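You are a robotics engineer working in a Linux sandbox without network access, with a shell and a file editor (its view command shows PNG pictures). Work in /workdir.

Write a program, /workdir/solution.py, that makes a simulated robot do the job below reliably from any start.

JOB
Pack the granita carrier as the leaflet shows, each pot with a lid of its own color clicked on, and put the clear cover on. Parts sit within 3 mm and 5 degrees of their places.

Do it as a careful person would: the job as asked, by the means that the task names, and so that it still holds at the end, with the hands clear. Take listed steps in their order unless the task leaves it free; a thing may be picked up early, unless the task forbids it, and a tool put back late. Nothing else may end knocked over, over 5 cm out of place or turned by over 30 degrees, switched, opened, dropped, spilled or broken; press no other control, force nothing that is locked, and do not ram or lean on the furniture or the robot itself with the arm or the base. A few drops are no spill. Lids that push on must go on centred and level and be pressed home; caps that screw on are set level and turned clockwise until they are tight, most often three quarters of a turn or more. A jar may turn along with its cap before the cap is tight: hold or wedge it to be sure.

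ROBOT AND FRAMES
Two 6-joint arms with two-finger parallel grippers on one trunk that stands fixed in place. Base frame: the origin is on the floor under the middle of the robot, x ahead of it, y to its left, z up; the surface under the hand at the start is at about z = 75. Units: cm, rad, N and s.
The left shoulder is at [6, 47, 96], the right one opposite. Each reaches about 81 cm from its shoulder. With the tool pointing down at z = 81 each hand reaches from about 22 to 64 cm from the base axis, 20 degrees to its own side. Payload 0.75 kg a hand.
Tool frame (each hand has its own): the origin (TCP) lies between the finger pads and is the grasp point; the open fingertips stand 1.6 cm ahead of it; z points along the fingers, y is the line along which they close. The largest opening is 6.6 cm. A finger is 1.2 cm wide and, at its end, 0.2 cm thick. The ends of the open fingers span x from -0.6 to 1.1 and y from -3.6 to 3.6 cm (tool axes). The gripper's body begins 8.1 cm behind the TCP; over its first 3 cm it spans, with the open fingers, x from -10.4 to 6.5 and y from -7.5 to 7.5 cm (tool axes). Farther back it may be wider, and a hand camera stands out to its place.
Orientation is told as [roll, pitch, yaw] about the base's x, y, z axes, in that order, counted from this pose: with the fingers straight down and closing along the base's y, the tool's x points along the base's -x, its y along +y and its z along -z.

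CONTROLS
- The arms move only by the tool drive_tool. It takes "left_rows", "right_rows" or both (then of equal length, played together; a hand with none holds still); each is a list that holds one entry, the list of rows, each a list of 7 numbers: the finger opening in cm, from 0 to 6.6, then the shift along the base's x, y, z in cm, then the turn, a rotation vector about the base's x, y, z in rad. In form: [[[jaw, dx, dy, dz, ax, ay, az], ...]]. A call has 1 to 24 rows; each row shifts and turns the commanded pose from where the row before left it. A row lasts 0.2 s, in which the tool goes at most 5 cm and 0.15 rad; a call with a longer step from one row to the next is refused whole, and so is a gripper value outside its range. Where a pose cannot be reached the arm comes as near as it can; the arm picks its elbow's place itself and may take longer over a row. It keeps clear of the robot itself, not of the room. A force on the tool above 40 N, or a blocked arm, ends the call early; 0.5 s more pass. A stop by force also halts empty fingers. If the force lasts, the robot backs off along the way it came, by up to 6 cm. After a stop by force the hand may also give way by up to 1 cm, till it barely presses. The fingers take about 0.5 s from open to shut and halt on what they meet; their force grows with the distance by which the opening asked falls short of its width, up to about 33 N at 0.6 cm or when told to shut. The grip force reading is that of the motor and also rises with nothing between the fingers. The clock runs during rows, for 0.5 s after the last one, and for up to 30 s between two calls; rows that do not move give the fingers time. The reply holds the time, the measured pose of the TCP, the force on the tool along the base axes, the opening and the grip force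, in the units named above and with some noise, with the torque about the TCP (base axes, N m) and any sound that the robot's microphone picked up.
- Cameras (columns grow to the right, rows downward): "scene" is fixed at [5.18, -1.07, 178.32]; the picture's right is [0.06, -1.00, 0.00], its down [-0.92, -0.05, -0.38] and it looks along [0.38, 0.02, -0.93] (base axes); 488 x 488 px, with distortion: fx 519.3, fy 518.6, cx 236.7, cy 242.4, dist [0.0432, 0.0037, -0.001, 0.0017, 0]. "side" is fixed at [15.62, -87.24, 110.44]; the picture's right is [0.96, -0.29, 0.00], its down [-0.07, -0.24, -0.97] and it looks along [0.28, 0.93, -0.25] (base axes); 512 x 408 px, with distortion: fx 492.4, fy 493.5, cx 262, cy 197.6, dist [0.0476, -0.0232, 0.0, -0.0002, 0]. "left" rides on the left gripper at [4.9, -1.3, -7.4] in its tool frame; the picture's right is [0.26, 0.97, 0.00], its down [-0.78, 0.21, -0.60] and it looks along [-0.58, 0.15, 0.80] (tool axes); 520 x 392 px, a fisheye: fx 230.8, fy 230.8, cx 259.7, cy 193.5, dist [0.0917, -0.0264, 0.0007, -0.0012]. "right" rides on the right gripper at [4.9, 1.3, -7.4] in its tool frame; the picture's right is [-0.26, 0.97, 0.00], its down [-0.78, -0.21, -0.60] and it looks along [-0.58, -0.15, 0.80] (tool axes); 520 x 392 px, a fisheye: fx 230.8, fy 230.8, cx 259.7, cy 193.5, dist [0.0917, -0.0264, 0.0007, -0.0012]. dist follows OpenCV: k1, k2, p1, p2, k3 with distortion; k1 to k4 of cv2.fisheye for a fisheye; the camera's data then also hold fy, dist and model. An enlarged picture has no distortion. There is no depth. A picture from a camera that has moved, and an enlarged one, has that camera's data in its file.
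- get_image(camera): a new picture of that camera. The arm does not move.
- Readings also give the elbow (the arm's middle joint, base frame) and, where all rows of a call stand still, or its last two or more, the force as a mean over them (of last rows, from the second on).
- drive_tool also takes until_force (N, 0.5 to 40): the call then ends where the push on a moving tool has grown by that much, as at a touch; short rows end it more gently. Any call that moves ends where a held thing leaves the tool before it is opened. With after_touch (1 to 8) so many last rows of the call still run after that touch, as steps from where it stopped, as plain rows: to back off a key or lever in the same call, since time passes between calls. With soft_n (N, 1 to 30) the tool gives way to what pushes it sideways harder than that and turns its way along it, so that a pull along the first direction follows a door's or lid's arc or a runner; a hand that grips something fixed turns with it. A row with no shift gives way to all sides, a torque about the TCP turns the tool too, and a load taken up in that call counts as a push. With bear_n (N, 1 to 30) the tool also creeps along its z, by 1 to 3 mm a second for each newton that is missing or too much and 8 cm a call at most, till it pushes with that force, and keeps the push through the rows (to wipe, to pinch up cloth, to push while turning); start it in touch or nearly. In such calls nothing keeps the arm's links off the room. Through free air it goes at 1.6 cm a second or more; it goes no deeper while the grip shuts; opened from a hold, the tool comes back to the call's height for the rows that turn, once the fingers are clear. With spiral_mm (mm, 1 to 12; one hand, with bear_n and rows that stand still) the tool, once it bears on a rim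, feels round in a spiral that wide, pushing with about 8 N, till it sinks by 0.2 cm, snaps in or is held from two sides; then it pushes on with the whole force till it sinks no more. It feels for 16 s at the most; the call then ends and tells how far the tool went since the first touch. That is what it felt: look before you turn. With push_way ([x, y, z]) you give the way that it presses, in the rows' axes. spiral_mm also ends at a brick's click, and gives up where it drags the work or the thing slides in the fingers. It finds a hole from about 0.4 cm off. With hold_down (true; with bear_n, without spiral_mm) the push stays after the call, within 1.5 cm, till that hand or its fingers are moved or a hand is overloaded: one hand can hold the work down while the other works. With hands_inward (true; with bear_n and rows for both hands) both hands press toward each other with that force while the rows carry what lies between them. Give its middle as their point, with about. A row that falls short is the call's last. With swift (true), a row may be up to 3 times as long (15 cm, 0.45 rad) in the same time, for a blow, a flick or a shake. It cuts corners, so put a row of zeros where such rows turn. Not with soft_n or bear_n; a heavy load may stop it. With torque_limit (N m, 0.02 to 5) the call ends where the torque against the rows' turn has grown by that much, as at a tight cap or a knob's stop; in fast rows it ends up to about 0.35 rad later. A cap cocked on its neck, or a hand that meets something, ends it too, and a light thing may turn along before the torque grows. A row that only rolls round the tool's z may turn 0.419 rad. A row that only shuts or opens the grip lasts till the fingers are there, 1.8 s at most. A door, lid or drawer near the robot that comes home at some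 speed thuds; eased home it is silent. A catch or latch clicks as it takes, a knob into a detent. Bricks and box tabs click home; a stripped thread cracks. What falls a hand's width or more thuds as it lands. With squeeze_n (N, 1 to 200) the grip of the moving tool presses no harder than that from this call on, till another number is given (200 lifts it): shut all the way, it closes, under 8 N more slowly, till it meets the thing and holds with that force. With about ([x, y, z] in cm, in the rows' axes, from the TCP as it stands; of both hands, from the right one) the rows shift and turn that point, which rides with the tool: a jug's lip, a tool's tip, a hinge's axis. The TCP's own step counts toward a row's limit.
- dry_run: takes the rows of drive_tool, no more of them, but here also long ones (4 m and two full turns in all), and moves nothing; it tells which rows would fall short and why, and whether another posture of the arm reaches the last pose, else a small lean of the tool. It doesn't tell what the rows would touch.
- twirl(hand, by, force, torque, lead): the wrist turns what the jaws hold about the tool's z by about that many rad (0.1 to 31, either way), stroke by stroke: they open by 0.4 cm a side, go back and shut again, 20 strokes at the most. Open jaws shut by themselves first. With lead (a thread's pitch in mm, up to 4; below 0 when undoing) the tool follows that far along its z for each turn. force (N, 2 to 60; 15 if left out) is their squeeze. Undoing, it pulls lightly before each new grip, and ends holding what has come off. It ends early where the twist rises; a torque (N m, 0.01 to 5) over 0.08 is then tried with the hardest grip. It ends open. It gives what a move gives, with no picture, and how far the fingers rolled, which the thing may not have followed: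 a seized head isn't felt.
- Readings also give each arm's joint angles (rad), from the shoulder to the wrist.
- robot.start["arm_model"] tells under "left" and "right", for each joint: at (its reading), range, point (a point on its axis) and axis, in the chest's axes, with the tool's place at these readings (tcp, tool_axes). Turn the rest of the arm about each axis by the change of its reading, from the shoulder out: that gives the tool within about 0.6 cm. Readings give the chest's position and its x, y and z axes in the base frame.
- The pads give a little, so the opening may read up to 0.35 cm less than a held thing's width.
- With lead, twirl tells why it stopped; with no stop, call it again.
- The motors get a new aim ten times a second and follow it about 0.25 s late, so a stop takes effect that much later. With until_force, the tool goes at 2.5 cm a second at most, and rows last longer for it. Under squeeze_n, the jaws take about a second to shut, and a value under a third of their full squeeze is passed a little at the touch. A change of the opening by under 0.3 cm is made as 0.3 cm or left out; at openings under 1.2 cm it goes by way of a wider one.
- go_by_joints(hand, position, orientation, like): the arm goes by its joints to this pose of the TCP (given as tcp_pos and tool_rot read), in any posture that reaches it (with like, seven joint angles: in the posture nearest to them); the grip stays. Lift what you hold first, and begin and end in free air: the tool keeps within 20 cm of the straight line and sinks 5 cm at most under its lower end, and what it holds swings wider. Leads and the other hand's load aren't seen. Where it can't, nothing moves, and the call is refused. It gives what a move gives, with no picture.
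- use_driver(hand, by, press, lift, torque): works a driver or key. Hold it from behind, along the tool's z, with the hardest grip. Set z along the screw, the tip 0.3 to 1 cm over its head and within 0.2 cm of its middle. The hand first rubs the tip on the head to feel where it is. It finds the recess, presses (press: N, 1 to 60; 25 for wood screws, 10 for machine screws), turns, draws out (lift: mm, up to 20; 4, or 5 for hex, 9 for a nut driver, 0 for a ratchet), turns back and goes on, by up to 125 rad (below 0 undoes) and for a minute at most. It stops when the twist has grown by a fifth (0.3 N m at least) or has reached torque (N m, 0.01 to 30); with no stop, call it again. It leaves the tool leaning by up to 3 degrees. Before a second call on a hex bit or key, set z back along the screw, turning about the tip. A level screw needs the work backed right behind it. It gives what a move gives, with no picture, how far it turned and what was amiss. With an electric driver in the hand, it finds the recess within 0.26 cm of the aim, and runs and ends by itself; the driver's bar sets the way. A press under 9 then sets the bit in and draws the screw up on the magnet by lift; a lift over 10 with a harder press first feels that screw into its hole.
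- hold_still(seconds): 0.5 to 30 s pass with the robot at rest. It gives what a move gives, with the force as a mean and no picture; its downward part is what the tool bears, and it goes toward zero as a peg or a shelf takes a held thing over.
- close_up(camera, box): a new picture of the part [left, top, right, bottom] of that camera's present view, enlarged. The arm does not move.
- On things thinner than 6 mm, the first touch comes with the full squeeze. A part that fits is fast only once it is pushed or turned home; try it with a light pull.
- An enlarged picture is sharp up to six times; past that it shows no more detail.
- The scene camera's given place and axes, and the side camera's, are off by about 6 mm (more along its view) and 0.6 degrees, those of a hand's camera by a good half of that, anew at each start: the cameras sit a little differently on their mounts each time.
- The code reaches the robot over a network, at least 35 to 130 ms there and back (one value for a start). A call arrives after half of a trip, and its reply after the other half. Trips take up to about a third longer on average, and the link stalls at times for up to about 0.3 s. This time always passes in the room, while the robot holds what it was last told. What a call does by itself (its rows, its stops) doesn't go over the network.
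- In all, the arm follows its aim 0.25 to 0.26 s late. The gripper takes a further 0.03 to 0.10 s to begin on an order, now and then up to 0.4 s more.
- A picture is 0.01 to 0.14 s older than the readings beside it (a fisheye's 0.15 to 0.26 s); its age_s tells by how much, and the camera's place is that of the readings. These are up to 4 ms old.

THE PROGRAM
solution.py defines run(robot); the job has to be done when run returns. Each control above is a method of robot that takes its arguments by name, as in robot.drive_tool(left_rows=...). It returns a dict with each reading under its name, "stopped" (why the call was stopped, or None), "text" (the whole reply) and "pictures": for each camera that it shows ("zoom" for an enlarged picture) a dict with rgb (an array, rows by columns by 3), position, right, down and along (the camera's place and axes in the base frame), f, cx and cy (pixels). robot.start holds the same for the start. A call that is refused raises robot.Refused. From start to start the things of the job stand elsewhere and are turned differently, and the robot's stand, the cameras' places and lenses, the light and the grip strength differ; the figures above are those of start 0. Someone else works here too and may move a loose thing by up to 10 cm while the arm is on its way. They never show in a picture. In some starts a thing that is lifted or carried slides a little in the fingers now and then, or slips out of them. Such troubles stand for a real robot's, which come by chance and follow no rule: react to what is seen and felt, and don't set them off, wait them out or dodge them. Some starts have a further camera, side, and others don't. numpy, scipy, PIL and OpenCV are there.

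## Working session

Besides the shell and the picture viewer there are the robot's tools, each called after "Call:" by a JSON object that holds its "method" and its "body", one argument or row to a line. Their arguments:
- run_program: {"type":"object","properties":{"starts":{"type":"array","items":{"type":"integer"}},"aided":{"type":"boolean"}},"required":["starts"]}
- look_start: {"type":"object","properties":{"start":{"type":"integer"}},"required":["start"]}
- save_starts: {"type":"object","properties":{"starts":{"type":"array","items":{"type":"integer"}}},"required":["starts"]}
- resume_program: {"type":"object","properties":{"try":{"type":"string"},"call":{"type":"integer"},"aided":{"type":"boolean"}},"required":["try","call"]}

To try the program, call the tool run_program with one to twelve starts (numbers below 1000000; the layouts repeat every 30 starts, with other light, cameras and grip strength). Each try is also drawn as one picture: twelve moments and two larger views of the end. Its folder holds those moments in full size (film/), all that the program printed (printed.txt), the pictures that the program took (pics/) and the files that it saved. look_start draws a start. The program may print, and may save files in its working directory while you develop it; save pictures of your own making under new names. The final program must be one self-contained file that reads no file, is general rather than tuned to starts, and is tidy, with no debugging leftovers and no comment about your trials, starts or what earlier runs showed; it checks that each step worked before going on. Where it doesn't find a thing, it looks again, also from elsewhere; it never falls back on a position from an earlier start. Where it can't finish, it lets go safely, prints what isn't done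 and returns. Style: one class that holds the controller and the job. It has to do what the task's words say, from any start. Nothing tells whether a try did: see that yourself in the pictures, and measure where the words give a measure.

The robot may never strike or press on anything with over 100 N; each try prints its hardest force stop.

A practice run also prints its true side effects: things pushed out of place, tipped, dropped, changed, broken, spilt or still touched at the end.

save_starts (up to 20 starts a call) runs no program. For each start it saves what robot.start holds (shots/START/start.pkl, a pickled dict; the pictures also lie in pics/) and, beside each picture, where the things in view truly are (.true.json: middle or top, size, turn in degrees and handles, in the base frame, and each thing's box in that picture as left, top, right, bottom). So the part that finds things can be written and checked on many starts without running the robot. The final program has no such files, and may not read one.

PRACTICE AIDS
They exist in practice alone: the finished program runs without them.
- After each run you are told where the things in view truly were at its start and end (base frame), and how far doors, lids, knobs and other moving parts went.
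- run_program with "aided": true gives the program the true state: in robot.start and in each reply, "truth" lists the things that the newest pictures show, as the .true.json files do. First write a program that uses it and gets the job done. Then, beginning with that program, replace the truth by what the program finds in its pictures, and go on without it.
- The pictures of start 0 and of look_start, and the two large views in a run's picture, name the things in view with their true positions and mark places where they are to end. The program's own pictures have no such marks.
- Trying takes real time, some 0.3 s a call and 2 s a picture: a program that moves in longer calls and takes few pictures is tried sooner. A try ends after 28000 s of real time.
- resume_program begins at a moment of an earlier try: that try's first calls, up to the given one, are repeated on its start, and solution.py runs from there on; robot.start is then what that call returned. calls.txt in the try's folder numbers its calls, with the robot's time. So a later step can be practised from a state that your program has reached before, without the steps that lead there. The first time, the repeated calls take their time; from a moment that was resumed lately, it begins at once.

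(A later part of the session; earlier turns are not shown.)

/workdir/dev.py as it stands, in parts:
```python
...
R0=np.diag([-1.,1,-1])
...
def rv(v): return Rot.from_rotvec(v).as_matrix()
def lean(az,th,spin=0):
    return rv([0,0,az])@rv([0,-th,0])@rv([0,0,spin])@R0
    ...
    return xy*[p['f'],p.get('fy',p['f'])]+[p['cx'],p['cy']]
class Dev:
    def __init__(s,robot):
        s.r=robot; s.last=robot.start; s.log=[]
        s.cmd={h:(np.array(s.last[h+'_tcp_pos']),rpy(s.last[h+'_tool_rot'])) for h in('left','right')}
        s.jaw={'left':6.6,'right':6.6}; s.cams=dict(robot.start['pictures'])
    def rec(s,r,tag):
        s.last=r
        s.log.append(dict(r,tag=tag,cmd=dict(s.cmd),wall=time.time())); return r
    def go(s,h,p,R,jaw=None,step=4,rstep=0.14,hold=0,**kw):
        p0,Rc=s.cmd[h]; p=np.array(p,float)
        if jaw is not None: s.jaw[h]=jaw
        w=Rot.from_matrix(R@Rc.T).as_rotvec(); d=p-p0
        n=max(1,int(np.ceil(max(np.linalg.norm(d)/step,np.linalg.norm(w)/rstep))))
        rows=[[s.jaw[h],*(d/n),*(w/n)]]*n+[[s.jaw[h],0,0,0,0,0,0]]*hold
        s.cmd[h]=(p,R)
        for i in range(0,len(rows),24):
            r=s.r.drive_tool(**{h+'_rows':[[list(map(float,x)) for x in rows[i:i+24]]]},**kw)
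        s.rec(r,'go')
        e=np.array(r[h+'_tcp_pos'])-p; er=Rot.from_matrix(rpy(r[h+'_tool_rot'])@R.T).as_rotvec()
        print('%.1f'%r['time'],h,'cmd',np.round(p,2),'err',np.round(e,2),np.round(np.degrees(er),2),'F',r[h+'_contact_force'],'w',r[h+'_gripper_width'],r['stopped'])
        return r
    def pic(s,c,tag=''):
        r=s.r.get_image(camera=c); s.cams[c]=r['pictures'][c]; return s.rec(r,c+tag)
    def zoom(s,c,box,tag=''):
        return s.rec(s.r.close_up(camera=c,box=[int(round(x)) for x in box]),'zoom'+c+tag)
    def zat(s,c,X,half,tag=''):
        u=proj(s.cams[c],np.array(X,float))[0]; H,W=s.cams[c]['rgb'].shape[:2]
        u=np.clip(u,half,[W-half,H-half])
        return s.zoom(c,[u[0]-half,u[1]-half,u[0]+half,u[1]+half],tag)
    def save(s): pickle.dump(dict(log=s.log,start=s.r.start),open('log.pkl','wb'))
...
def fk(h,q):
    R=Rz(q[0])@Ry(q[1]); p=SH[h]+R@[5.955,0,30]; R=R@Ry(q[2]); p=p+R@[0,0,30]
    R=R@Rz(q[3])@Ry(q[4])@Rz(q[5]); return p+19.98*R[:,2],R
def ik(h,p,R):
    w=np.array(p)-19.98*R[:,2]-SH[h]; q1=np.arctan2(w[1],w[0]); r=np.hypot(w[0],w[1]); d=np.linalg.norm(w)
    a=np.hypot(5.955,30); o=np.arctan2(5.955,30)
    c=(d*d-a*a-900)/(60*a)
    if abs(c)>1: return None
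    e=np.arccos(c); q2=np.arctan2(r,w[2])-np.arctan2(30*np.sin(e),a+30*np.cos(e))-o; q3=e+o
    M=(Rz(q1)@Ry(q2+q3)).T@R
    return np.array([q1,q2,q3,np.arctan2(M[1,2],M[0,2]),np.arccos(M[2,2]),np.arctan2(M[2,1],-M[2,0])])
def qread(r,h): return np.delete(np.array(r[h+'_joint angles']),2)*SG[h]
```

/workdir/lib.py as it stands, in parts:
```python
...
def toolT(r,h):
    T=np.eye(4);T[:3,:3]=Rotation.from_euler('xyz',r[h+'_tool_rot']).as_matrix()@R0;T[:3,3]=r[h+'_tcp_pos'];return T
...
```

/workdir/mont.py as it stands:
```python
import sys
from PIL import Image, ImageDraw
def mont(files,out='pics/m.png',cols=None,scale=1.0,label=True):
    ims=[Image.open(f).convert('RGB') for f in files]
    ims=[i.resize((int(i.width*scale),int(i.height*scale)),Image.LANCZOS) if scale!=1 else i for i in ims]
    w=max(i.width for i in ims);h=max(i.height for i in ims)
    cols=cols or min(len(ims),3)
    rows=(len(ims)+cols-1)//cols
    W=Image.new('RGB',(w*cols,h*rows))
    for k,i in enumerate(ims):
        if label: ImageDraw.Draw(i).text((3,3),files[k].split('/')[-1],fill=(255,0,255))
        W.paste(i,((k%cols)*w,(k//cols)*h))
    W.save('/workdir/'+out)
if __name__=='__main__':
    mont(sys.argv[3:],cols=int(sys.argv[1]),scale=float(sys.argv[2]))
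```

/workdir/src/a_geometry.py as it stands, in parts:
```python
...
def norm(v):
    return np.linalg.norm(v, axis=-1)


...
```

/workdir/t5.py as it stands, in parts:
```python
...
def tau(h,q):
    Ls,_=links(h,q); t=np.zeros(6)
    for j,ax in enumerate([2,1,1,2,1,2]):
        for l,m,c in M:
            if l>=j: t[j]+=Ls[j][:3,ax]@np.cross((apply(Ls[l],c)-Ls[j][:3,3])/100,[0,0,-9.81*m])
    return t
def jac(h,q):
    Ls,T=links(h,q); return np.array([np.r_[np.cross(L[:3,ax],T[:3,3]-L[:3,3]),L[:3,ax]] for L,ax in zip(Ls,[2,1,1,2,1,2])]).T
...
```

View /workdir/pics/m.png

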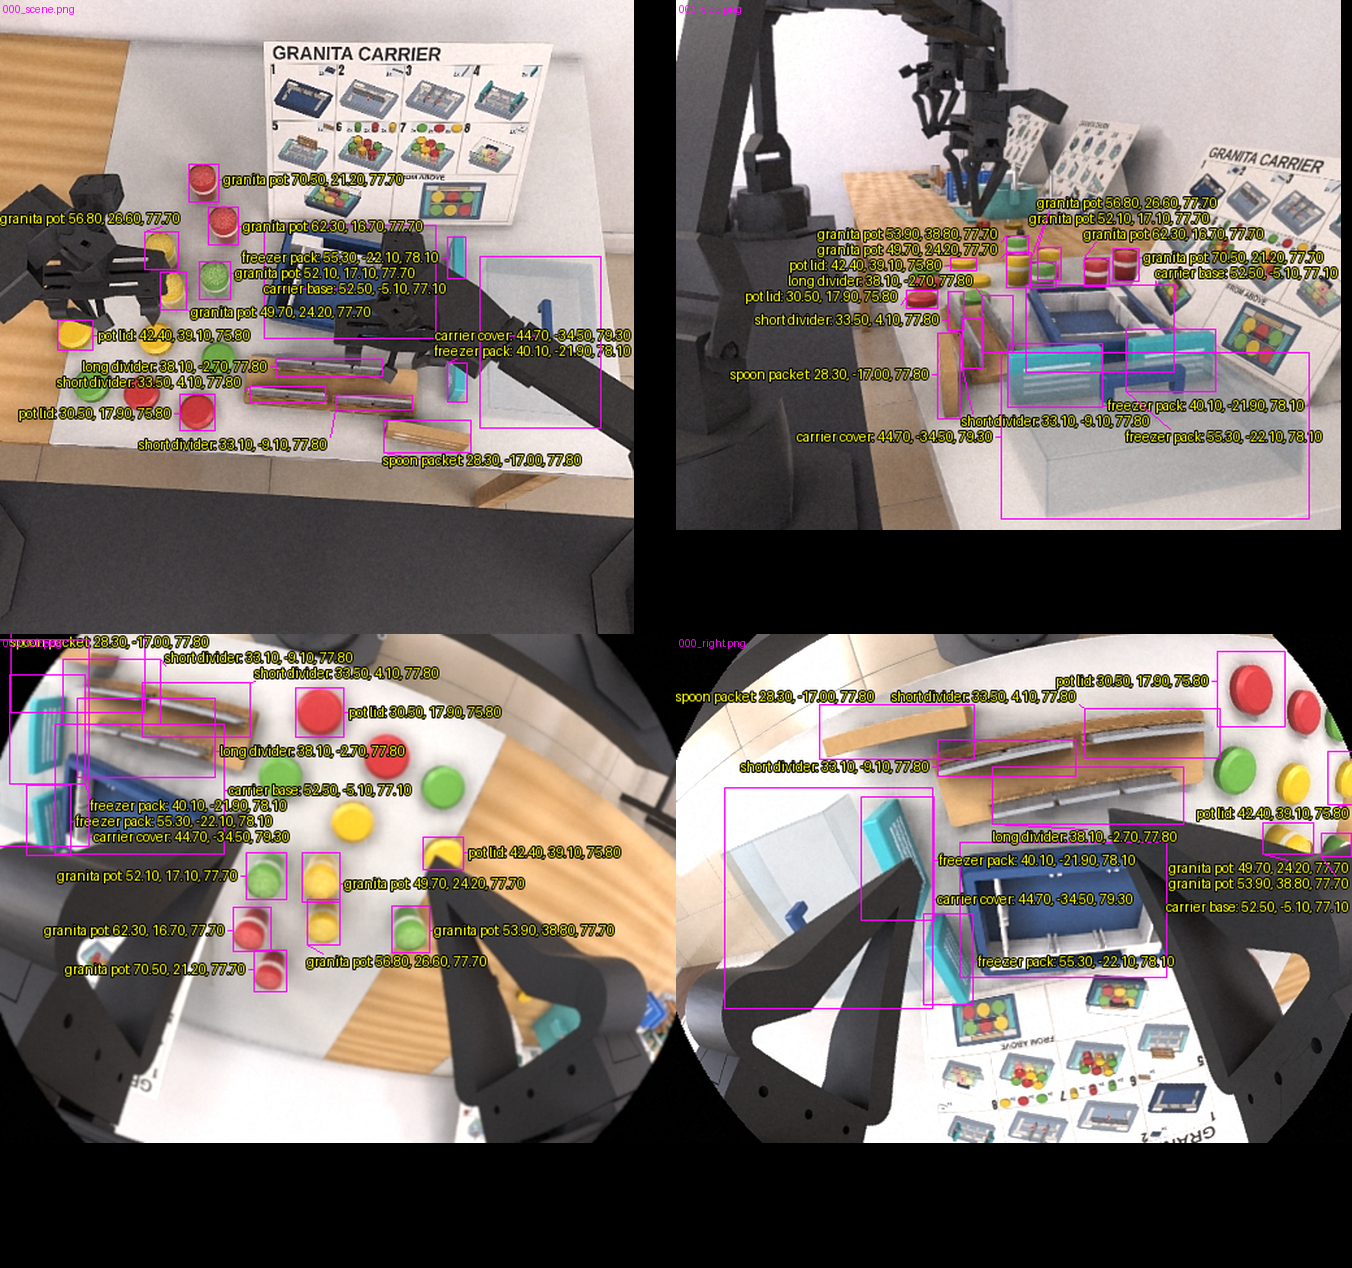

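```bash
cd /workdir && cat > t6.py <<'E'
import pickle
from lib import *
import dev
from t5 import links,jac,tau
import matplotlib
E
python3 -c "import matplotlib; print(matplotlib.__version__)"; python3 -c "import mujoco" ; python3 -c "import numba"; which gcc g++ cc
cat > t6.py <<'E'
import pickle
from lib import *
import dev
from t5 import links,jac,tau
D=pickle.load(open('poses.pkl','rb'))
for (run,h),V in D.items():
    print(run,h)
    lag=[];tq=[];dr=[];g=[];dq=[]
    for x in V:
        qq=dev.ik(h,x['read'][:3,3],x['read'][:3,:3]); J=jac(h,qq); J[:3]/=100
        tq.append(J.T@np.r_[x['F'],x['M']]); lag.append(x['qc']-qq); dr.append(x['qc']-x['qcprev']); g.append(tau(h,qq)); dq.append(qq-x['q'])
    lag,tq,dr,g,dq=map(np.array,(lag,tq,dr,g,dq))
    print('ik-read',dq.mean(0)*1e3,dq.std(0)*1e3)
    for j in range(6):
        A=np.c_[lag[:,j],g[:,j],np.ones(len(g))]; c=np.linalg.lstsq(A,tq[:,j],rcond=None)[0]
        m=abs(dr[:,j])>0.08
        B=np.c_[np.sign(dr[:,j]),g[:,j],np.ones(len(g))][m]; d=np.linalg.lstsq(B,lag[m,j],rcond=None)[0]
        print(j,'tq~lag,g,1',c,'res %.3f of %.3f'%((A@c-tq[:,j]).std(),tq[:,j].std()),' lag~dir,g,1 (mrad)',d*1e3,'res %.1f n %d'%((B@d-lag[m,j]).std()*1e3,m.sum()))
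E
python3 t6.py
```

```text
005_start8 right
ik-read [-0.048 -0.059  0.581  0.325 -0.89   0.435] [0.728 0.895 1.577 1.387 1.348 1.408]
0 tq~lag,g,1 [-13.728   0.      0.024] res 0.702 of 0.704  lag~dir,g,1 (mrad) [-1.529  0.     4.919] res 2.9 n 19
1 tq~lag,g,1 [18.796  0.21  -1.265] res 1.295 of 1.361  lag~dir,g,1 (mrad) [13.923 -0.674 -0.159] res 9.2 n 29
2 tq~lag,g,1 [-67.5     3.958 -19.304] res 3.482 of 3.867  lag~dir,g,1 (mrad) [  6.734 -13.109  65.298] res 18.5 n 32
3 tq~lag,g,1 [1.096 0.3   0.046] res 0.165 of 0.174  lag~dir,g,1 (mrad) [  0.464   0.139 -20.55 ] res 10.3 n 30
4 tq~lag,g,1 [36.997 -6.869  3.052] res 2.801 of 2.896  lag~dir,g,1 (mrad) [  4.023  70.811 -37.026] res 15.8 n 30
5 tq~lag,g,1 [ 0.622 -0.492 -0.008] res 0.047 of 0.047  lag~dir,g,1 (mrad) [   3.586 -371.237   14.788] res 12.1 n 33
005_start8 left
ik-read [-0.183 -0.113  0.296  0.305 -0.724 -0.979] [0.696 0.859 1.436 1.444 1.469 1.498]
0 tq~lag,g,1 [-19.688   0.     -0.106] res 0.549 of 0.554  lag~dir,g,1 (mrad) [-1.184  0.    -0.846] res 3.3 n 25
1 tq~lag,g,1 [-5.562  0.203 -1.617] res 1.415 of 1.436  lag~dir,g,1 (mrad) [13.037 -2.802 21.522] res 6.6 n 29
2 tq~lag,g,1 [-147.629    4.652  -24.481] res 3.160 of 3.966  lag~dir,g,1 (mrad) [  6.22    0.653 -13.654] res 11.9 n 28
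3 tq~lag,g,1 [-12.424   0.763   0.14 ] res 0.219 of 0.237  lag~dir,g,1 (mrad) [ 2.347 42.111  7.179] res 5.8 n 31
4 tq~lag,g,1 [14.134 -0.669  0.101] res 2.894 of 2.899  lag~dir,g,1 (mrad) [  4.17   44.77  -10.857] res 10.5 n 32
5 tq~lag,g,1 [-1.263 -2.138 -0.005] res 0.058 of 0.060  lag~dir,g,1 (mrad) [ -0.223 -28.13   -2.192] res 7.8 n 41
005_start1 right
ik-read [-0.026 -0.44   0.448 -0.315 -0.73   0.876] [0.764 0.83  1.221 1.216 1.255 1.264]
0 tq~lag,g,1 [-13.814   0.      0.061] res 0.487 of 0.490  lag~dir,g,1 (mrad) [-2.247  0.     8.069] res 3.2 n 19
1 tq~lag,g,1 [-23.466   0.384  -3.287] res 1.455 of 1.527  lag~dir,g,1 (mrad) [13.713 -0.681  3.48 ] res 8.0 n 29
2 tq~lag,g,1 [-87.185   2.488 -12.635] res 3.241 of 3.682  lag~dir,g,1 (mrad) [  9.245 -14.095  60.189] res 14.8 n 31
3 tq~lag,g,1 [ 0.927 -0.027  0.028] res 0.194 of 0.194  lag~dir,g,1 (mrad) [  3.351  14.672 -18.748] res 10.7 n 27
4 tq~lag,g,1 [24.046 -7.412  2.133] res 2.356 of 2.533  lag~dir,g,1 (mrad) [  9.358  50.95  -17.595] res 16.8 n 32
5 tq~lag,g,1 [-0.202 -2.155  0.006] res 0.059 of 0.060  lag~dir,g,1 (mrad) [   3.116 -214.289   20.67 ] res 10.8 n 33
005_start1 left
ik-read [ 0.042 -0.166  0.227 -0.127 -0.648 -0.594] [0.669 1.053 2.103 1.111 1.712 1.105]
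0 tq~lag,g,1 [-52.086   0.     -0.144] res 0.724 of 0.748  lag~dir,g,1 (mrad) [-0.327  0.    -3.685] res 2.8 n 29
1 tq~lag,g,1 [ 9.233  0.151 -0.738] res 1.586 of 1.602  lag~dir,g,1 (mrad) [ 10.105   2.259 -34.359] res 7.9 n 28
2 tq~lag,g,1 [-119.753    9.554  -46.638] res 2.903 of 3.781  lag~dir,g,1 (mrad) [ 7.608 -6.95  31.569] res 11.6 n 31
3 tq~lag,g,1 [-8.303  0.758  0.103] res 0.166 of 0.220  lag~dir,g,1 (mrad) [ 5.906 20.896 14.015] res 8.2 n 33
4 tq~lag,g,1 [38.172  1.866  0.263] res 2.649 of 2.717  lag~dir,g,1 (mrad) [  7.586  17.826 -14.405] res 13.6 n 35
5 tq~lag,g,1 [-0.03  -4.031  0.003] res 0.061 of 0.063  lag~dir,g,1 (mrad) [   1.804 -667.769  -12.553] res 8.9 n 41Traceback (most recent call last):
  File "<string>", line 1, in <module>
    import matplotlib; print(matplotlib.__version__)
    ^^^^^^^^^^^^^^^^^
ModuleNotFoundError: No module named 'matplotlib'
Traceback (most recent call last):
  File "<string>", line 1, in <module>
    import numba
ModuleNotFoundError: No module named 'numba'
which: no gcc in (/usr/local/sbin:/usr/local/bin:/usr/sbin:/usr/bin:/sbin:/bin)
which: no g++ in (/usr/local/sbin:/usr/local/bin:/usr/sbin:/usr/bin:/sbin:/bin)
which: no cc in (/usr/local/sbin:/usr/local/bin:/usr/sbin:/usr/bin:/sbin:/bin)
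```

```bash
cd /workdir && cat > t6.py <<'E'
import pickle
from lib import *
import dev
from t5 import links,jac,tau
for run in('005_start8','005_start1'):
  Lg=pickle.load(open(f'runs/{run}/log.pkl','rb'))['log']
  for h in('right','left'):
    rows=[];prev=None
    for r in Lg:
        if r['tag']!='go': continue
        p,R=r['cmd'][h]; C=np.eye(4);C[:3,:3]=R;C[:3,3]=p
        if prev is not None and norm(gap(prev,C))>1e-6:
            T=toolT(r,h); q=dev.ik(h,T[:3,3],T[:3,:3])
            if q is not None and dev.ik(h,p,R) is not None:
                J=jac(h,q); v=np.linalg.solve(J,gap(prev,C)); n=max(1,np.ceil(max(norm(gap(prev,C)[:3])/4,norm(gap(prev,C)[3:])/.14)))
                rows.append((q,gap(C,T),v/n,tau(h,q),J,C,np.array(r[h+'_contact_force']),np.array(r[h+'_ft_torque'])))
        prev=C
    W=np.array([1,1,1,20,20,20.])
    for name,f in(('dir',lambda v,g:[np.sign(v),g]),('tanh',lambda v,g:[np.tanh(v/.01),g]),('tanh+v',lambda v,g:[np.tanh(v/.01),v,g])):
        A=np.vstack([W[:,None]*np.concatenate([np.eye(6)]+[J*x for x in f(v,g)],1) for q,e,v,g,J,*_ in rows]); b=np.concatenate([W*r[1] for r in rows])
        w=np.ones(len(b))
        for it in range(10):
            c=np.linalg.lstsq(np.r_[A*w[:,None],0.3*np.eye(A.shape[1])],np.r_[b*w,np.zeros(A.shape[1])],rcond=None)[0]; w=1/np.sqrt(1+((A@c-b)/.1)**2)
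        res=(b-A@c).reshape(-1,6)/W; rq=np.array([np.linalg.solve(r[4],e) for r,e in zip(rows,res)])
        print(run,h,name,len(rows),'res',np.median(abs(res),0)*1.48*[1,1,1,1e3,1e3,1e3],'q',np.median(abs(rq),0)*1480)
    print(c[:6]); print(c[6:].reshape(-1,6)*1e3)
    if h=='right' and run=='005_start8':
        for r,e in list(zip(rows,rq))[:30]: print(r[0].round(2),(r[2]*1e3).round(0),(e*1e3).round(0),r[6])
E
python3 t6.py
```

```text
005_start8 right dir 74 res [0.138 0.11  0.362 4.923 8.203 3.232] q [ 4.301 11.494 15.666  6.337 15.632  6.388]
005_start8 right tanh 74 res [0.122 0.098 0.36  4.481 7.553 3.409] q [ 4.265 10.624 16.64   6.228 15.666  6.017]
005_start8 right tanh+v 74 res [0.118 0.096 0.35  4.397 7.492 3.037] q [ 3.722 10.192 16.401  7.111 15.711  5.883]
[-0.033  0.05   0.462  0.009  0.014  0.006]
[[ -1.2   -12.46   -7.365  -3.227  -3.666  -2.426]
 [ 47.773   1.746  -0.68   17.929  -0.616  -5.052]
 [  0.      0.614   2.949  -2.863 -13.264 102.227]]
[ 0.28 -0.48  1.91  0.01  1.71  0.28] [-154.  -55.   -1.    2.   57. -153.] [  2. -14. -26.   3.  -2.  -1.] [5.6 0.8 3.9]
[ 0.94  0.49  1.31 -0.14  1.07  0.25] [  20.  116. -139.  -10.   -1.  -47.] [-4.  2. -0.  1. -8. -2.] [ -8.8 -11.8  -1.4]
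[ 0.68  0.52  1.33  0.3   1.02 -1.02] [ -41.   29.  -39.   59.   48. -197.] [ -4.   8. -18.   6.  22.   0.] [-12.2  -9.3  -1. ]
[ 0.7   0.52  1.28  0.31  1.03 -1.09] [ 20.  -6. -56.   8.  11. -71.] [ -4.  -2. -21.   1.  28.  -2.] [-8.3 -5.8 -3.4]
[ 0.68  0.52  1.31  0.3   1.02 -1.03] [-21.  10.  49.  -7.  -8.  70.] [ -3.   7. -21.   1.  20.  -1.] [1.9 1.  4. ]
[ 0.66  0.52  1.29  0.3   1.03 -1.02] [-20.   0. -31.  -5.   7.   2.] [ -4.   0. -28.   0.  29.   1.] [-6.  -3.4  0.8]
[ 0.68  0.52  1.31  0.3   1.02 -1.02] [21.  1. 28.  6. -6. -2.] [ -2.   2. -28.   1.  24.   4.] [1.2 0.8 4.5]
[ 0.67  0.34  1.61  0.58  0.93 -1.16] [ -7. -90. 136. 147. -28. -90.] [  3.   5. -15.  -7.  14.   7.] [12.1  9.9 -2.6]
[ 0.67  0.29  1.75  0.47  0.71 -0.73] [  3.  -5.  24. -40. -47. 127.] [ -5.   6.  -4.   4.   6. -12.] [12.8  8.3 -3.7]
[ 0.81  0.86  0.75 -0.15  1.44  1.09] [  -3.  115. -212.    1.  149.  101.] [  5. -13.  24. -16. -24.  11.] [-15.4 -17.5  -2.7]
[ 0.76  0.59  1.34 -0.09  0.81  0.26] [ -13.  -25.   55.   37.  -71. -151.] [  3.   2.   8.  -6. -13.   9.] [13.  13.3 -2.9]
[ 0.78  0.59  1.32 -0.22  0.83  0.4 ] [  20.   30.  -48. -144.   42.  149.] [ -0.  -0.  13.   1. -16.   6.] [-9.4 -9.2 -1.9]
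[ 0.76  0.59  1.35 -0.09  0.81  0.25] [ -20.  -22.   40.  152.  -25. -162.] [  5.   2.  10.  -9. -17.   4.] [13.1 12.7 -3.2]
[ 0.73  0.57  1.36 -0.13  0.79  0.23] [-30. -22.  17. -51. -31. -20.] [ 1.  5.  2. -2. -6.  3.] [13.4 12.3 -2.6]
[ 0.76  0.57  1.35 -0.08  0.81  0.25] [ 29.  24. -18.  51.  28.  21.] [ 5.  4.  3.  1. -8.  6.] [-5.6 -5.9 -1.8]
[0.92 0.66 1.38 0.03 0.48 0.11] [ 39.  37. -13.  39. -75. -51.] [  1.   7. -12.   7.   2. -10.] [-5.  -7.   3.1]
[ 0.95  0.37  1.64 -0.18  0.65  0.32] [ 10. -96.  75. -50.  71.  49.] [ -3.   7. -16.   1.  11.  -4.] [10.3 12.3 -3.2]
[ 0.91  0.5   1.3   0.04  1.26 -0.44] [  2.  39. -75.  -2. 109. -89.] [  1.   8. -13.   3.  10.  -0.] [-10.3 -11.   -1.3]
[ 0.96  0.85  0.86  0.1   1.29 -0.27] [  13.  142. -206.   20.   41.   58.] [ 5. -0.  3.  1.  2.  5.] [-12.8 -18.2  -2.3]
[ 0.93  0.85  0.83  0.13  1.22 -0.32] [-20.  -7. -41.  35. -66. -48.] [-1. -9. 11.  3. -5. -3.] [-6.6 -8.  -3.5]
[ 0.95  0.85  0.85  0.11  1.28 -0.28] [ 20.  13.  35. -28.  67.  45.] [-2. -2. 10.  3. -6. -1.] [1.4 2.6 2.2]
[ 0.96  0.85  0.85 -0.    1.32 -0.26] [  11.    7.  -10. -121.   23.   15.] [-5. -7.  1. 13.  6.  0.] [-12.7 -18.5  -0.3]
[ 0.95  0.85  0.84  0.1   1.3  -0.27] [-11.  -7.  17. 122. -28. -17.] [  2. -14.  -1.  -2.   6.   2.] [-5.9 -7.8  0.3]
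[ 0.93  0.71  1.17  0.07  1.13 -0.11] [-11. -71. 138. -19. -71.  86.] [-4.  8. -6.  7.  2. -6.] [13.1 16.6 -2.7]
[ 0.76  0.39  1.53  0.19  0.89 -0.17] [-63. -92.  90.  61. -58. -43.] [ 2.  6. -9. -2. -3.  3.] [11.5 10.9 -1.1]
[ 0.88  0.78  0.89  0.18  1.35 -0.56] [  26.  116. -201.  -13.  132.  -67.] [ -2.   8. -13.   2.   8.   2.] [-13.2 -16.5  -1.3]
[ 0.54  0.75  1.13  0.5   1.1  -1.16] [ -86.   38.  -15.   92.   -3. -154.] [ -0.  10. -23.  -5.  13.  10.] [2.9 1.3 1.7]
[ 0.54  0.75  1.15  0.45  1.06 -1.15] [  1.  -1.  27. -55. -38.  20.] [ -2.  -3. -15.  -3.  14.   8.] [4.9 2.3 2.9]
[ 0.54  0.75  1.14  0.5   1.09 -1.17] [ -0.   2. -28.  53.  38. -17.] [ -2.  -1. -14.  -3.  14.  -0.] [-14.8  -8.3   0.8]
[ 0.46  0.8   1.12  0.47  1.14 -1.17] [-37.  33. -19. -25.  28.   1.] [-4.  4. -9.  1. 12.  4.] [-17.   -7.7   1.6]
005_start8 left dir 73 res [ 0.116  0.147  0.22   4.61  10.429  2.413] q [ 3.719  9.397 14.239  8.171 11.918  7.36 ]
005_start8 left tanh 73 res [ 0.105  0.128  0.205  4.601 10.304  2.874] q [ 3.252  9.453 11.512  7.418 11.021  6.718]
005_start8 left tanh+v 73 res [ 0.099  0.123  0.216  4.424 10.384  2.547] q [ 3.926  9.787 11.754  7.407 10.131  6.803]
[-0.145  0.018  0.31  -0.008  0.    -0.001]
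[[ -2.494 -12.216  -7.632  -2.816  -3.522  -2.498]
 [ 77.133 -27.05  -20.251  -9.151 -18.951  -1.577]
 [  0.      1.694   0.682  -9.802  -7.083  79.188]]
005_start1 right dir 74 res [ 0.097  0.087  0.152  5.375 11.336  4.308] q [ 3.282  8.138 10.787  8.516 15.264  6.626]
005_start1 right tanh 74 res [0.091 0.104 0.273 5.513 9.334 4.414] q [ 3.285  8.797 11.301  8.361 15.753  6.509]
005_start1 right tanh+v 74 res [0.084 0.091 0.311 5.723 9.198 4.343] q [ 3.473  8.25  11.525  8.208 15.728  6.84 ]
[ 0.072 -0.081  0.687  0.017  0.005  0.006]
[[ -2.194 -13.681  -7.266  -2.069  -1.712  -2.235]
 [ 58.115 -13.772  -2.192 -12.656  -9.724  -9.686]
 [ -0.      1.86    1.051  -5.011   3.796  41.736]]
005_start1 left dir 73 res [ 0.111  0.145  0.257  6.84  10.699  4.333] q [ 3.322  9.612 12.415  6.124 11.049  6.619]
005_start1 left tanh 73 res [0.121 0.136 0.186 5.899 7.702 4.716] q [ 3.276  7.607 11.715  5.937 11.822  7.03 ]
005_start1 left tanh+v 73 res [0.079 0.088 0.19  6.175 8.404 3.681] q [ 2.779  7.423 11.862  5.878 11.179  7.322]
[ 0.017 -0.058  0.228 -0.007  0.011 -0.004]
[[ -4.012 -13.078  -8.939  -1.796  -2.827  -3.227]
 [ 95.662  -6.566  -1.64    5.274 -20.983   7.647]
 [ -0.      0.977   2.074   1.118  -4.827  91.644]]
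```

```bash
cd /workdir && sed -i 's/^        print(.%.1f.%r\[.time.\]/        if s.verbose: print("%.1f"%r["time"]/' dev.py && sed -i 's/^class Dev:/class Dev:\n    verbose=False/' dev.py && grep -n verbose dev.py && cat > solution.py <<'E'
import sys,os,time
sys.path.insert(0,'/workdir')
from dev import *
def run(robot):
    D=Dev(robot); h='right'
    p=np.array([50,-10,88.]); R=lean(0.7,0.45)
    D.go(h,p,R); D.log[-1]['tag']='first'
    for k in range(3): D.go(h,p,R); D.log[-1]['tag']='zero'
    q0=ik(h,p,R)
    for j in range(6):
        for a in list(range(1,8))+list(range(6,-8,-1))+list(range(-6,1)):
            q=q0.copy(); q[j]+=a*0.006
            D.go(h,*fk(h,q)); D.log[-1]['tag']='j%d'%j
    for k in range(3):
        D.go(h,p+[-10,-10,8],lean(0.2,0.1)); D.log[-1]['tag']='away'
        D.go(h,p,R); D.log[-1]['tag']='back'
        D.go(h,p,R); D.log[-1]['tag']='zero'
        D.go(h,p,rv([0,0,0.9])@R); D.log[-1]['tag']='away'
        D.go(h,p,R); D.log[-1]['tag']='back'
    for k in range(2):
        r=robot.go_by_joints(hand=h,position=list(p),orientation=list(Rot.from_matrix(R@R0.T).as_euler('xyz'))); D.rec(r,'gbj')
        D.go(h,p,R); D.log[-1]['tag']='zero'
        D.go(h,p+[-10,-10,8],lean(0.2,0.1)); D.log[-1]['tag']='away'
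    D.save()
E
```

```text
20:    verbose=False
39:        if s.verbose: print("%.1f"%r["time"],h,'cmd',np.round(p,2),'err',np.round(e,2),np.round(np.degrees(er),2),'F',r[h+'_contact_force'],'w',r[h+'_gripper_width'],r['stopped'])
```

Call:
{"method": "run_program", "body": {
  "starts": [0]
}}

```text
start 0: the program ran to its end; ended at 165 s after 193 calls; force stops 0; side effects: none; picture: runs/006_start0/film.png
truly, at the start (base frame, cm): carrier base middle [52.5, -5.1, 77.1], turned -99.0 degrees; long divider middle [38.1, -2.7, 77.8], turned -92.0 degrees; short divider middle [33.5, 4.1, 77.8], turned -92.0 degrees; freezer pack middle [40.1, -21.9, 78.1], turned -3.0 degrees; short divider middle [33.1, -9.1, 77.8], turned -92.0 degrees; freezer pack middle [55.3, -22.1, 78.1], turned -1.0 degrees; spoon packet middle [28.3, -17.0, 77.8], turned -97.0 degrees; granita pot middle [49.7, 24.2, 77.7], turned -93.0 degrees; granita pot middle [62.3, 16.7, 77.7], turned 164.0 degrees; granita pot middle [53.9, 38.8, 77.7], turned -65.0 degrees; granita pot middle [52.1, 17.1, 77.7], turned -83.0 degrees; granita pot middle [56.8, 26.6, 77.7], turned 162.0 degrees; granita pot middle [70.5, 21.2, 77.7], turned 48.0 degrees; carrier cover middle [44.7, -34.5, 79.3], turned -2.0 degrees; pot lid middle [42.4, 39.1, 75.8], turned -5.0 degrees; pot lid middle [30.5, 17.9, 75.8], turned -89.0 degrees
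truly, at the end (base frame, cm): carrier base middle [51.9, -5.5, 77.1], turned -102.0 degrees; long divider middle [38.1, -2.7, 77.8], turned -92.0 degrees; short divider middle [33.5, 4.1, 77.8], turned -92.0 degrees; freezer pack middle [40.1, -21.9, 78.1], turned -3.0 degrees; short divider middle [33.1, -9.1, 77.8], turned -92.0 degrees; freezer pack middle [55.3, -22.1, 78.1], turned -1.0 degrees; spoon packet middle [28.3, -17.0, 77.8], turned -97.0 degrees; granita pot middle [49.7, 24.2, 77.7], turned -93.0 degrees; granita pot middle [62.3, 16.7, 77.7], turned 164.0 degrees; granita pot middle [53.9, 38.8, 77.7], turned -65.0 degrees; granita pot middle [52.1, 17.1, 77.7], turned -83.0 degrees; granita pot middle [56.8, 26.6, 77.7], turned 162.0 degrees; granita pot middle [70.5, 21.2, 77.7], turned 48.0 degrees; carrier cover middle [44.7, -34.5, 79.3], turned -2.0 degrees; pot lid middle [42.4, 39.1, 75.8], turned -5.0 degrees; pot lid middle [30.5, 17.9, 75.8], turned -89.0 degrees
```

```bash
cd /workdir && cat > t7.py <<'E'
import pickle
from lib import *
import dev
Lg=pickle.load(open('runs/006_start0/log.pkl','rb'))['log'];h='right'
q0=dev.ik(h,*Lg[0]['cmd'][h]); print(q0)
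def qq(r): T=toolT(r,h); return dev.ik(h,T[:3,3],T[:3,:3])
for j in range(6):
    R=[r for r in Lg if r['tag']=='j%d'%j]
    print(j,'cmd ',' '.join('%4.0f'%(1e3*(dev.ik(h,*r['cmd'][h])-q0)[j]) for r in R))
    print(j,'read',' '.join('%4.0f'%(1e3*(qq(r)-q0)[j]) for r in R),' others',(np.ptp([qq(r) for r in R],axis=0)*1e3).round(0))
    print(j,'Fx  ',' '.join('%4.0f'%r[h+'_contact_force'][0] for r in R))
for r in Lg:
    if r['tag'][0]!='j': print(r['tag'],'%.1f'%r['time'],((qq(r)-dev.ik(h,*r['cmd'][h]))*1e3).round(0),(toolT(r,h)[:3,3]-r['cmd'][h][0]).round(2),r[h+'_contact_force'],r[h+'_ft_torque'])
print(Lg[-1]['text']); print(Lg[-3]['text'])
E
python3 t7.py
```

```text
[ 0.699  0.574  1.407  0.001  0.71  -0.001]
0 cmd     6   12   18   24   30   36   42   36   30   24   18   12    6    0   -6  -12  -18  -24  -30  -36  -42  -36  -30  -24  -18  -12   -6    0
0 read   -3   -0    8   15   20   28   30   31   25   18   12    7   -3   -4  -11  -19  -23  -29  -36  -39  -49  -43  -36  -36  -28  -20  -11  -10  others [80.  5.  6. 20. 12. 24.]
0 Fx     -1   -3   -2   -2   -8   -2   -4   -2   -8    1   -6    0   -1    0    3   -4   -2    1    2   -2   -2    2    3   -4    1   -2   -2    2
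1 cmd     6   12   18   24   30   36   42   36   30   24   18   12    6    0   -6  -12  -18  -24  -30  -36  -42  -36  -30  -24  -18  -12   -6    0
1 read   -3    6   10   15   17   28   29   30   29   29   29   29   30   22   17   14    8    0   -5  -11  -16  -16  -17  -17  -17  -17  -14   -9  others [ 2. 47.  7.  9. 13. 12.]
1 Fx     -5   -9   -4   -3    1   -8    1   -8   -3    0    5   -1    3    7    8    2    3    8    4    7    7    8   12    0   -2   -4   -3   -2
2 cmd     6   12   18   24   30   36   42   36   30   24   18   12    6    0   -6  -12  -18  -24  -30  -36  -42  -36  -30  -24  -18  -12   -6    0
2 read    9    9   19   30   34   36   44   43   39   29   29   16   13   11   -1   -5  -13  -19  -21  -33  -34  -34  -33  -29  -19  -11   -4    1  others [ 1.  6. 78. 15. 12. 11.]
2 Fx      1   -3    2    1    2    1    2   -6  -10  -11   -3  -10   -9   -3  -11   -1  -11  -11   -5  -10   -8   -5   -3   -1    1    4    4    4
3 cmd     6   12   18   24   30   36   42   36   30   24   18   12    6    0   -6  -12  -18  -24  -30  -36  -42  -36  -30  -24  -18  -12   -6    0
3 read   42   45   48   49   56   65   75   73   58   56   52   48   40   36   31   20   18   16    5    4   -3   -4   -1   -1    8   16   18   31  others [ 1.  3.  4. 79.  9. 12.]
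3 Fx      4    0    0   -4   -2   -4   -5    0   -1   -2   -4   -4   -3   -4   -4   -4   -4   -5   -2   -0    1    2   -4   -6   -4   -1   -3    5
4 cmd     6   12   18   24   30   36   42   36   30   24   18   12    6    0   -6  -12  -18  -24  -30  -36  -42  -36  -30  -24  -18  -12   -6    0
4 read   11   18   20   28   34   35   44   44   45   40   30   25   27   14    5    1   -7  -12  -19  -24  -28  -28  -28  -22  -14   -4   -4    6  others [ 2.  2.  6. 11. 73.  8.]
4 Fx     -4   -4   -2   -4   -4    6   -4   -9   -2   -5    1   -2   -7   -5    1   -1    3    3    3    2   -1   -2    1   -3   -2   -3    5   -1
5 cmd     6   12   18   24   30   36   42   36   30   24   18   12    6    0   -6  -12  -18  -24  -30  -36  -42  -36  -30  -24  -18  -12   -6    0
5 read  -21  -15  -15   -7    4    4    7    7    6   -2   -2  -12  -25  -30  -31  -31  -38  -49  -49  -58  -70  -72  -67  -61  -56  -51  -41  -34  others [ 1.  2.  6. 14. 12. 79.]
5 Fx      7   -2   -1   -1   -0   -2   -7   -7    3   -7   -4    0   -1   -2    1    0    0    5    6   -5   -0    1   -3   -2   -2   -2    2    3
first 1.8 [-11.  -9.   2.  29.  15. -28.] [-0.05 -0.36  0.33] [-3.0, -3.9, 2.5] [-0.22, 0.15, 0.04]
zero 2.6 [-10.  -8.   3.  29.  11. -26.] [-0.04 -0.28  0.28] [-3.9, -3.5, 4.1] [-0.26, 0.24, 0.01]
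zero 3.4 [-10.  -7.   1.  31.  13. -28.] [-0.04 -0.28  0.26] [-2.7, -2.7, 3.1] [-0.28, 0.2, 0.05]
zero 4.1 [-10.  -7.   1.  31.  13. -28.] [-0.04 -0.27  0.25] [-3.4, -3.6, 3.9] [-0.26, 0.19, 0.0]
away 134.9 [ -2.  14. -10.   8.  -1.  -9.] [ 0.18  0.22 -0.33] [10.6, 8.2, -2.0] [0.1, -0.21, 0.09]
back 136.4 [ -5.  -7.   8.  29.  18. -29.] [-0.46 -0.25 -0.05] [-9.7, -8.1, 2.5] [-0.24, 0.19, -0.02]
zero 137.2 [ -6.  -7.   8.  33.  14. -30.] [-0.39 -0.22 -0.02] [-10.5, -7.3, 1.8] [-0.27, 0.25, 0.05]
away 139.2 [ -6.   9. -15.  13.  33.  -2.] [-0.2  -0.11 -0.02] [-14.3, -8.0, -0.2] [0.0, -0.25, -0.1]
back 141.1 [-10.  21.   2.  47.   7. -47.] [-0.28 -0.19 -1.29] [12.5, 11.2, -3.3] [-0.15, 0.32, -0.02]
away 142.7 [ -2.  15.  -8.  12.  -3. -13.] [ 0.11  0.29 -0.4 ] [10.5, 8.5, -2.4] [0.13, -0.26, 0.07]
back 144.4 [ -7.  -6.   3.  30.  19. -25.] [-0.31 -0.23  0.05] [-8.8, -7.3, 1.8] [-0.2, 0.32, -0.01]
zero 145.2 [ -7.  -7.   4.  30.  15. -27.] [-0.25 -0.22  0.11] [-8.5, -6.8, 1.2] [-0.09, 0.25, 0.01]
away 147.4 [ -6.  11. -21.  14.  42.  -1.] [-0.25 -0.1   0.04] [-7.7, -4.2, 2.8] [-0.15, 0.03, 0.03]
back 149.3 [ -9.  21.   3.  41.   3. -37.] [-0.27 -0.19 -1.34] [14.8, 11.0, -3.7] [-0.17, 0.33, -0.02]
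away 150.9 [ -4.  13.  -4.  11.  -6. -12.] [ 0.15  0.17 -0.45] [9.6, 9.6, -0.3] [0.14, -0.25, 0.05]
back 152.4 [ -3.  -7.   9.  22.  16. -17.] [-0.46 -0.21 -0.02] [-9.9, -7.6, 1.8] [-0.25, 0.15, -0.01]
zero 153.2 [ -4.  -6.   7.  27.  12. -22.] [-0.38 -0.13 -0.03] [-8.6, -7.6, 2.0] [-0.29, 0.2, 0.04]
away 155.4 [ -4.   9. -18.  11.  37.   2.] [-0.25 -0.07  0.04] [-14.1, -8.8, 0.2] [0.14, -0.2, -0.17]
back 157.3 [ -8.  22.   0.  40.   9. -38.] [-0.31 -0.19 -1.35] [14.0, 10.6, -4.0] [-0.1, 0.25, 0.01]
gbj 158.1 [-2. 20.  3. -2.  5. -0.] [-0.19 -0.33 -1.29] [3.6, 1.9, 0.9] [-0.07, 0.17, -0.04]
zero 158.9 [-2. 20.  3. -2.  5. -2.] [-0.19 -0.33 -1.29] [3.8, 2.8, -0.1] [-0.02, 0.18, -0.02]
away 160.6 [ 3. 27.  5. -3. -7. -0.] [-0.05  0.07 -1.3 ] [9.7, 7.9, -1.9] [0.17, -0.32, 0.06]
gbj 161.9 [   4.  347. -185.   45. -495. -501.] [ 9.66  9.42 -8.91] [-10.1, -7.3, 1.1] [-0.19, 0.23, 0.03]
zero 163.4 [ -50.  570. -657.  450. -128. -882.] [ 9.6   9.66 -9.22] [-17.2, -11.1, 4.2] [0.02, -0.26, -0.05]
away 165.0 [   3.  373. -193.   53. -510. -514.] [  9.8    9.65 -10.  ] [12.5, 9.7, -4.6] [0.26, -0.21, -0.06]
time: 165.0
left_tcp_pos: [34.84, 23.02, 104.34]
left_tool_rot: [0.005, 0.01, -0.002]
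left_contact_force: [0.1, -0.7, 0.4]
left_ft_torque: [-0.02, 0.0, 0.01]
left_gripper_width: 6.61
left_gripper_force: 0.0
left_joint angles: [0.693, 0.061, 0.0, 1.552, 0.002, 1.541, 0.691]
left_elbow: [12.01, 42.01, 125.59]
right_tcp_pos: [49.8, -10.35, 86.0]
right_tool_rot: [0.0, -0.417, 0.7]
right_contact_force: [12.5, 9.7, -4.6]
right_ft_torque: [0.26, -0.21, -0.06]
right_gripper_width: 6.61
right_gripper_force: 0.2
right_joint angles: [0.696, 0.607, 0.0, 1.412, 0.0, 0.707, -0.003]
right_elbow: [22.9, -32.91, 117.2]
right joints allow a turn about the tool's z of: [2.967, -2.967]
chest position: [0.0, -0.0, 96.01]
chest axes: [[1.0, 0.0, 0.0], [0.0, 1.0, 0.0], [0.0, 0.0, 1.0]]
time: 161.9
left_tcp_pos: [34.85, 23.02, 104.34]
left_tool_rot: [0.005, 0.01, -0.002]
left_contact_force: [0.1, -0.3, 0.3]
left_ft_torque: [-0.01, 0.0, -0.03]
left_gripper_width: 6.61
left_gripper_force: 0.0
left_joint angles: [0.693, 0.061, 0.0, 1.552, 0.002, 1.541, 0.691]
left_elbow: [12.01, 42.01, 125.59]
right_tcp_pos: [49.66, -10.58, 87.09]
right_tool_rot: [-0.002, -0.421, 0.693]
right_contact_force: [-10.1, -7.3, 1.1]
right_ft_torque: [-0.19, 0.23, 0.03]
right_gripper_width: 6.61
right_gripper_force: 0.0
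right_joint angles: [0.696, 0.579, 0.0, 1.421, -0.003, 0.719, 0.005]
right_elbow: [22.39, -33.3, 117.79]
chest position: [0.0, -0.0, 96.01]
chest axes: [[1.0, 0.0, 0.0], [0.0, 1.0, 0.0], [0.0, 0.0, 1.0]]
```

```bash
cd /workdir && cat >> t7.py <<'E'
print('-----')
for j in (0,3,5):
    R=[r for r in Lg if r['tag']=='j%d'%j]
    for r in R[:14]: print(j,(toolT(r,h)[:3,3]-r['cmd'][h][0]).round(2),(1e3*(qq(r)-q0)).round(0),(1e3*(dev.qread(r,h)-q0)).round(0),'%.2f'%r['time'])
E
python3 t7.py | sed -n '/-----/,$p'
```

```text
-----
0 [-0.05 -0.23  0.25] [ -3.  -7.   2.  28.  11. -30.] [ -3.  -7.   1.  27.  13. -30.] 4.90
0 [-0.02 -0.25  0.23] [ -0.  -6.   2.  41.  11. -39.] [ -1.  -7.   1.  37.  13. -37.] 5.70
0 [-0.04 -0.2   0.25] [  8.  -6.   0.  35.  11. -34.] [  8.  -7.   1.  36.  11. -37.] 6.40
0 [-0.06 -0.19  0.24] [ 15.  -6.   1.  31.  11. -27.] [ 15.  -7.   1.  29.  11. -27.] 7.20
0 [-0.05 -0.26  0.18] [ 20.  -6.   2.  29.  11. -27.] [ 20.  -7.   1.  30.  13. -29.] 7.90
0 [-0.08 -0.22  0.16] [ 28.  -5.   2.  28.  11. -30.] [ 29.  -5.   1.  25.  13. -29.] 8.70
0 [-0.04 -0.27  0.16] [ 30.  -6.   2.  37.  11. -34.] [ 31.  -5.   1.  36.  13. -36.] 9.50
0 [-0.24 -0.04  0.16] [ 31.  -5.   2.  31.  11. -33.] [ 31.  -5.   1.  30.  11. -34.] 10.20
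0 [-0.26 -0.06  0.14] [ 25.  -5.   1.  32.  13. -35.] [ 25.  -5.   1.  30.  13. -34.] 11.00
0 [-0.16 -0.03  0.17] [ 18.  -5.   2.  31.   6. -30.] [ 18.  -5.   1.  32.   7. -34.] 11.70
0 [-0.16 -0.02  0.13] [ 12.  -3.  -0.  35.   9. -35.] [ 11.  -5.   1.  34.   9. -36.] 12.50
0 [-0.2  -0.04  0.12] [  7.  -5.   3.  31.   8. -33.] [  8.  -5.   1.  29.   9. -32.] 13.30
0 [-0.12 -0.12  0.1 ] [ -3.  -4.   3.  37.   7. -35.] [ -3.  -3.   1.  37.   9. -37.] 14.20
0 [-0.22 -0.01  0.09] [ -4.  -4.   3.  29.   7. -29.] [ -4.  -3.   1.  27.   9. -29.] 15.00
3 [-0.12 -0.09  0.03] [ -8.  -3.   2.  42.   6. -37.] [ -8.  -3.   3.  41.   6. -37.] 69.40
3 [-0.11 -0.11  0.02] [ -8.  -3.   3.  45.   5. -33.] [ -8.  -3.   3.  44.   6. -34.] 70.20
3 [-0.07 -0.17  0.01] [ -8.  -3.   4.  48.   5. -34.] [ -8.  -3.   3.  44.   6. -32.] 71.00
3 [-0.04 -0.21 -0.01] [ -8.  -3.   4.  49.   4. -28.] [ -8.  -3.   3.  48.   6. -27.] 71.70
3 [-0.06 -0.19  0.  ] [ -8.  -3.   4.  56.   4. -27.] [ -8.  -2.   3.  57.   6. -29.] 72.50
3 [-0.09 -0.15 -0.02] [ -8.  -3.   5.  65.   3. -29.] [ -8.  -2.   3.  65.   6. -30.] 73.30
3 [-0.12 -0.09 -0.01] [ -7.  -2.   2.  75.   7. -32.] [ -8.  -2.   3.  76.   6. -34.] 74.00
3 [-0.16 -0.05 -0.02] [ -7.  -2.   2.  73.   7. -32.] [ -8.  -2.   3.  74.   6. -34.] 74.80
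3 [-0.12 -0.18 -0.07] [ -8.  -2.   4.  58.   6. -25.] [ -8.  -2.   3.  58.   9. -27.] 75.60
3 [-0.15 -0.15 -0.07] [ -8.  -2.   4.  56.   6. -26.] [ -8.  -2.   3.  57.   9. -29.] 76.40
3 [-0.16 -0.13 -0.06] [ -8.  -2.   3.  52.   8. -27.] [ -8.  -2.   3.  51.   9. -29.] 77.20
3 [-0.17 -0.12 -0.07] [ -8.  -2.   4.  48.   7. -35.] [ -8.  -2.   3.  46.   9. -36.] 78.00
3 [-0.18 -0.13 -0.07] [ -7.  -2.   4.  40.   6. -31.] [ -8.  -2.   3.  41.   9. -32.] 78.80
3 [-0.2  -0.11 -0.08] [ -7.  -1.   2.  36.   9. -28.] [ -8.  -2.   3.  36.   9. -32.] 79.70
5 [-0.14 -0.17 -0.26] [ -7.   0.   6.  26.   1. -21.] [ -8.   0.   5.  29.   6. -25.] 112.50
5 [-0.14 -0.18 -0.27] [ -7.   1.   6.  28.   3. -15.] [ -8.   0.   5.  29.   6. -16.] 113.30
5 [-0.14 -0.18 -0.27] [ -7.   1.   6.  28.   3. -15.] [ -8.   0.   5.  29.   6. -16.] 114.10
5 [-0.13 -0.19 -0.27] [-7.  1.  5. 28.  4. -7.] [-8.  2.  5. 27.  6. -8.] 114.80
5 [-0.12 -0.19 -0.27] [-7.  1.  5. 26.  4.  4.] [-8.  2.  5. 27.  6.  1.] 115.60
5 [-0.12 -0.19 -0.27] [-7.  1.  5. 26.  4.  4.] [-8.  2.  5. 27.  6.  1.] 116.30
5 [-0.23 -0.21 -0.27] [-7.  1.  3. 30. 13.  7.] [-8.  2.  3. 30. 13.  4.] 117.10
5 [-0.22 -0.21 -0.26] [-7.  1.  2. 30. 13.  7.] [-8.  2.  1. 30. 14.  4.] 117.90
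5 [-0.13 -0.17 -0.21] [-7.  1.  4. 29.  5.  6.] [-8.  2.  3. 29.  7.  4.] 118.60
5 [-0.17 -0.2  -0.23] [-8.  1.  2. 31. 10. -2.] [-8.  2.  1. 29. 11. -1.] 119.40
5 [-0.18 -0.2  -0.23] [-8.  1.  3. 31. 10. -2.] [-8.  2.  1. 29. 13. -1.] 120.20
5 [-0.15 -0.23 -0.23] [ -7.   1.   2.  22.  11. -12.] [ -8.   2.   1.  23.  13. -15.] 120.90
5 [-0.21 -0.15 -0.22] [ -7.   1.   1.  32.  12. -25.] [ -8.   2.   1.  34.  13. -29.] 121.70
5 [-0.22 -0.13 -0.22] [ -8.   2.   1.  36.  12. -30.] [ -8.   2.   1.  34.  13. -29.] 122.50
```

```bash
cd /workdir && python3 mont.py 3 0.95 runs/004_start0/pics/0{03,04,05,10,11,13}_zoom.png runs/004_start0/pics/048_right.png runs/004_start0/pics/049_zoom.png runs/004_start0/pics/052_zoom.png
```

```text
(no output)
```

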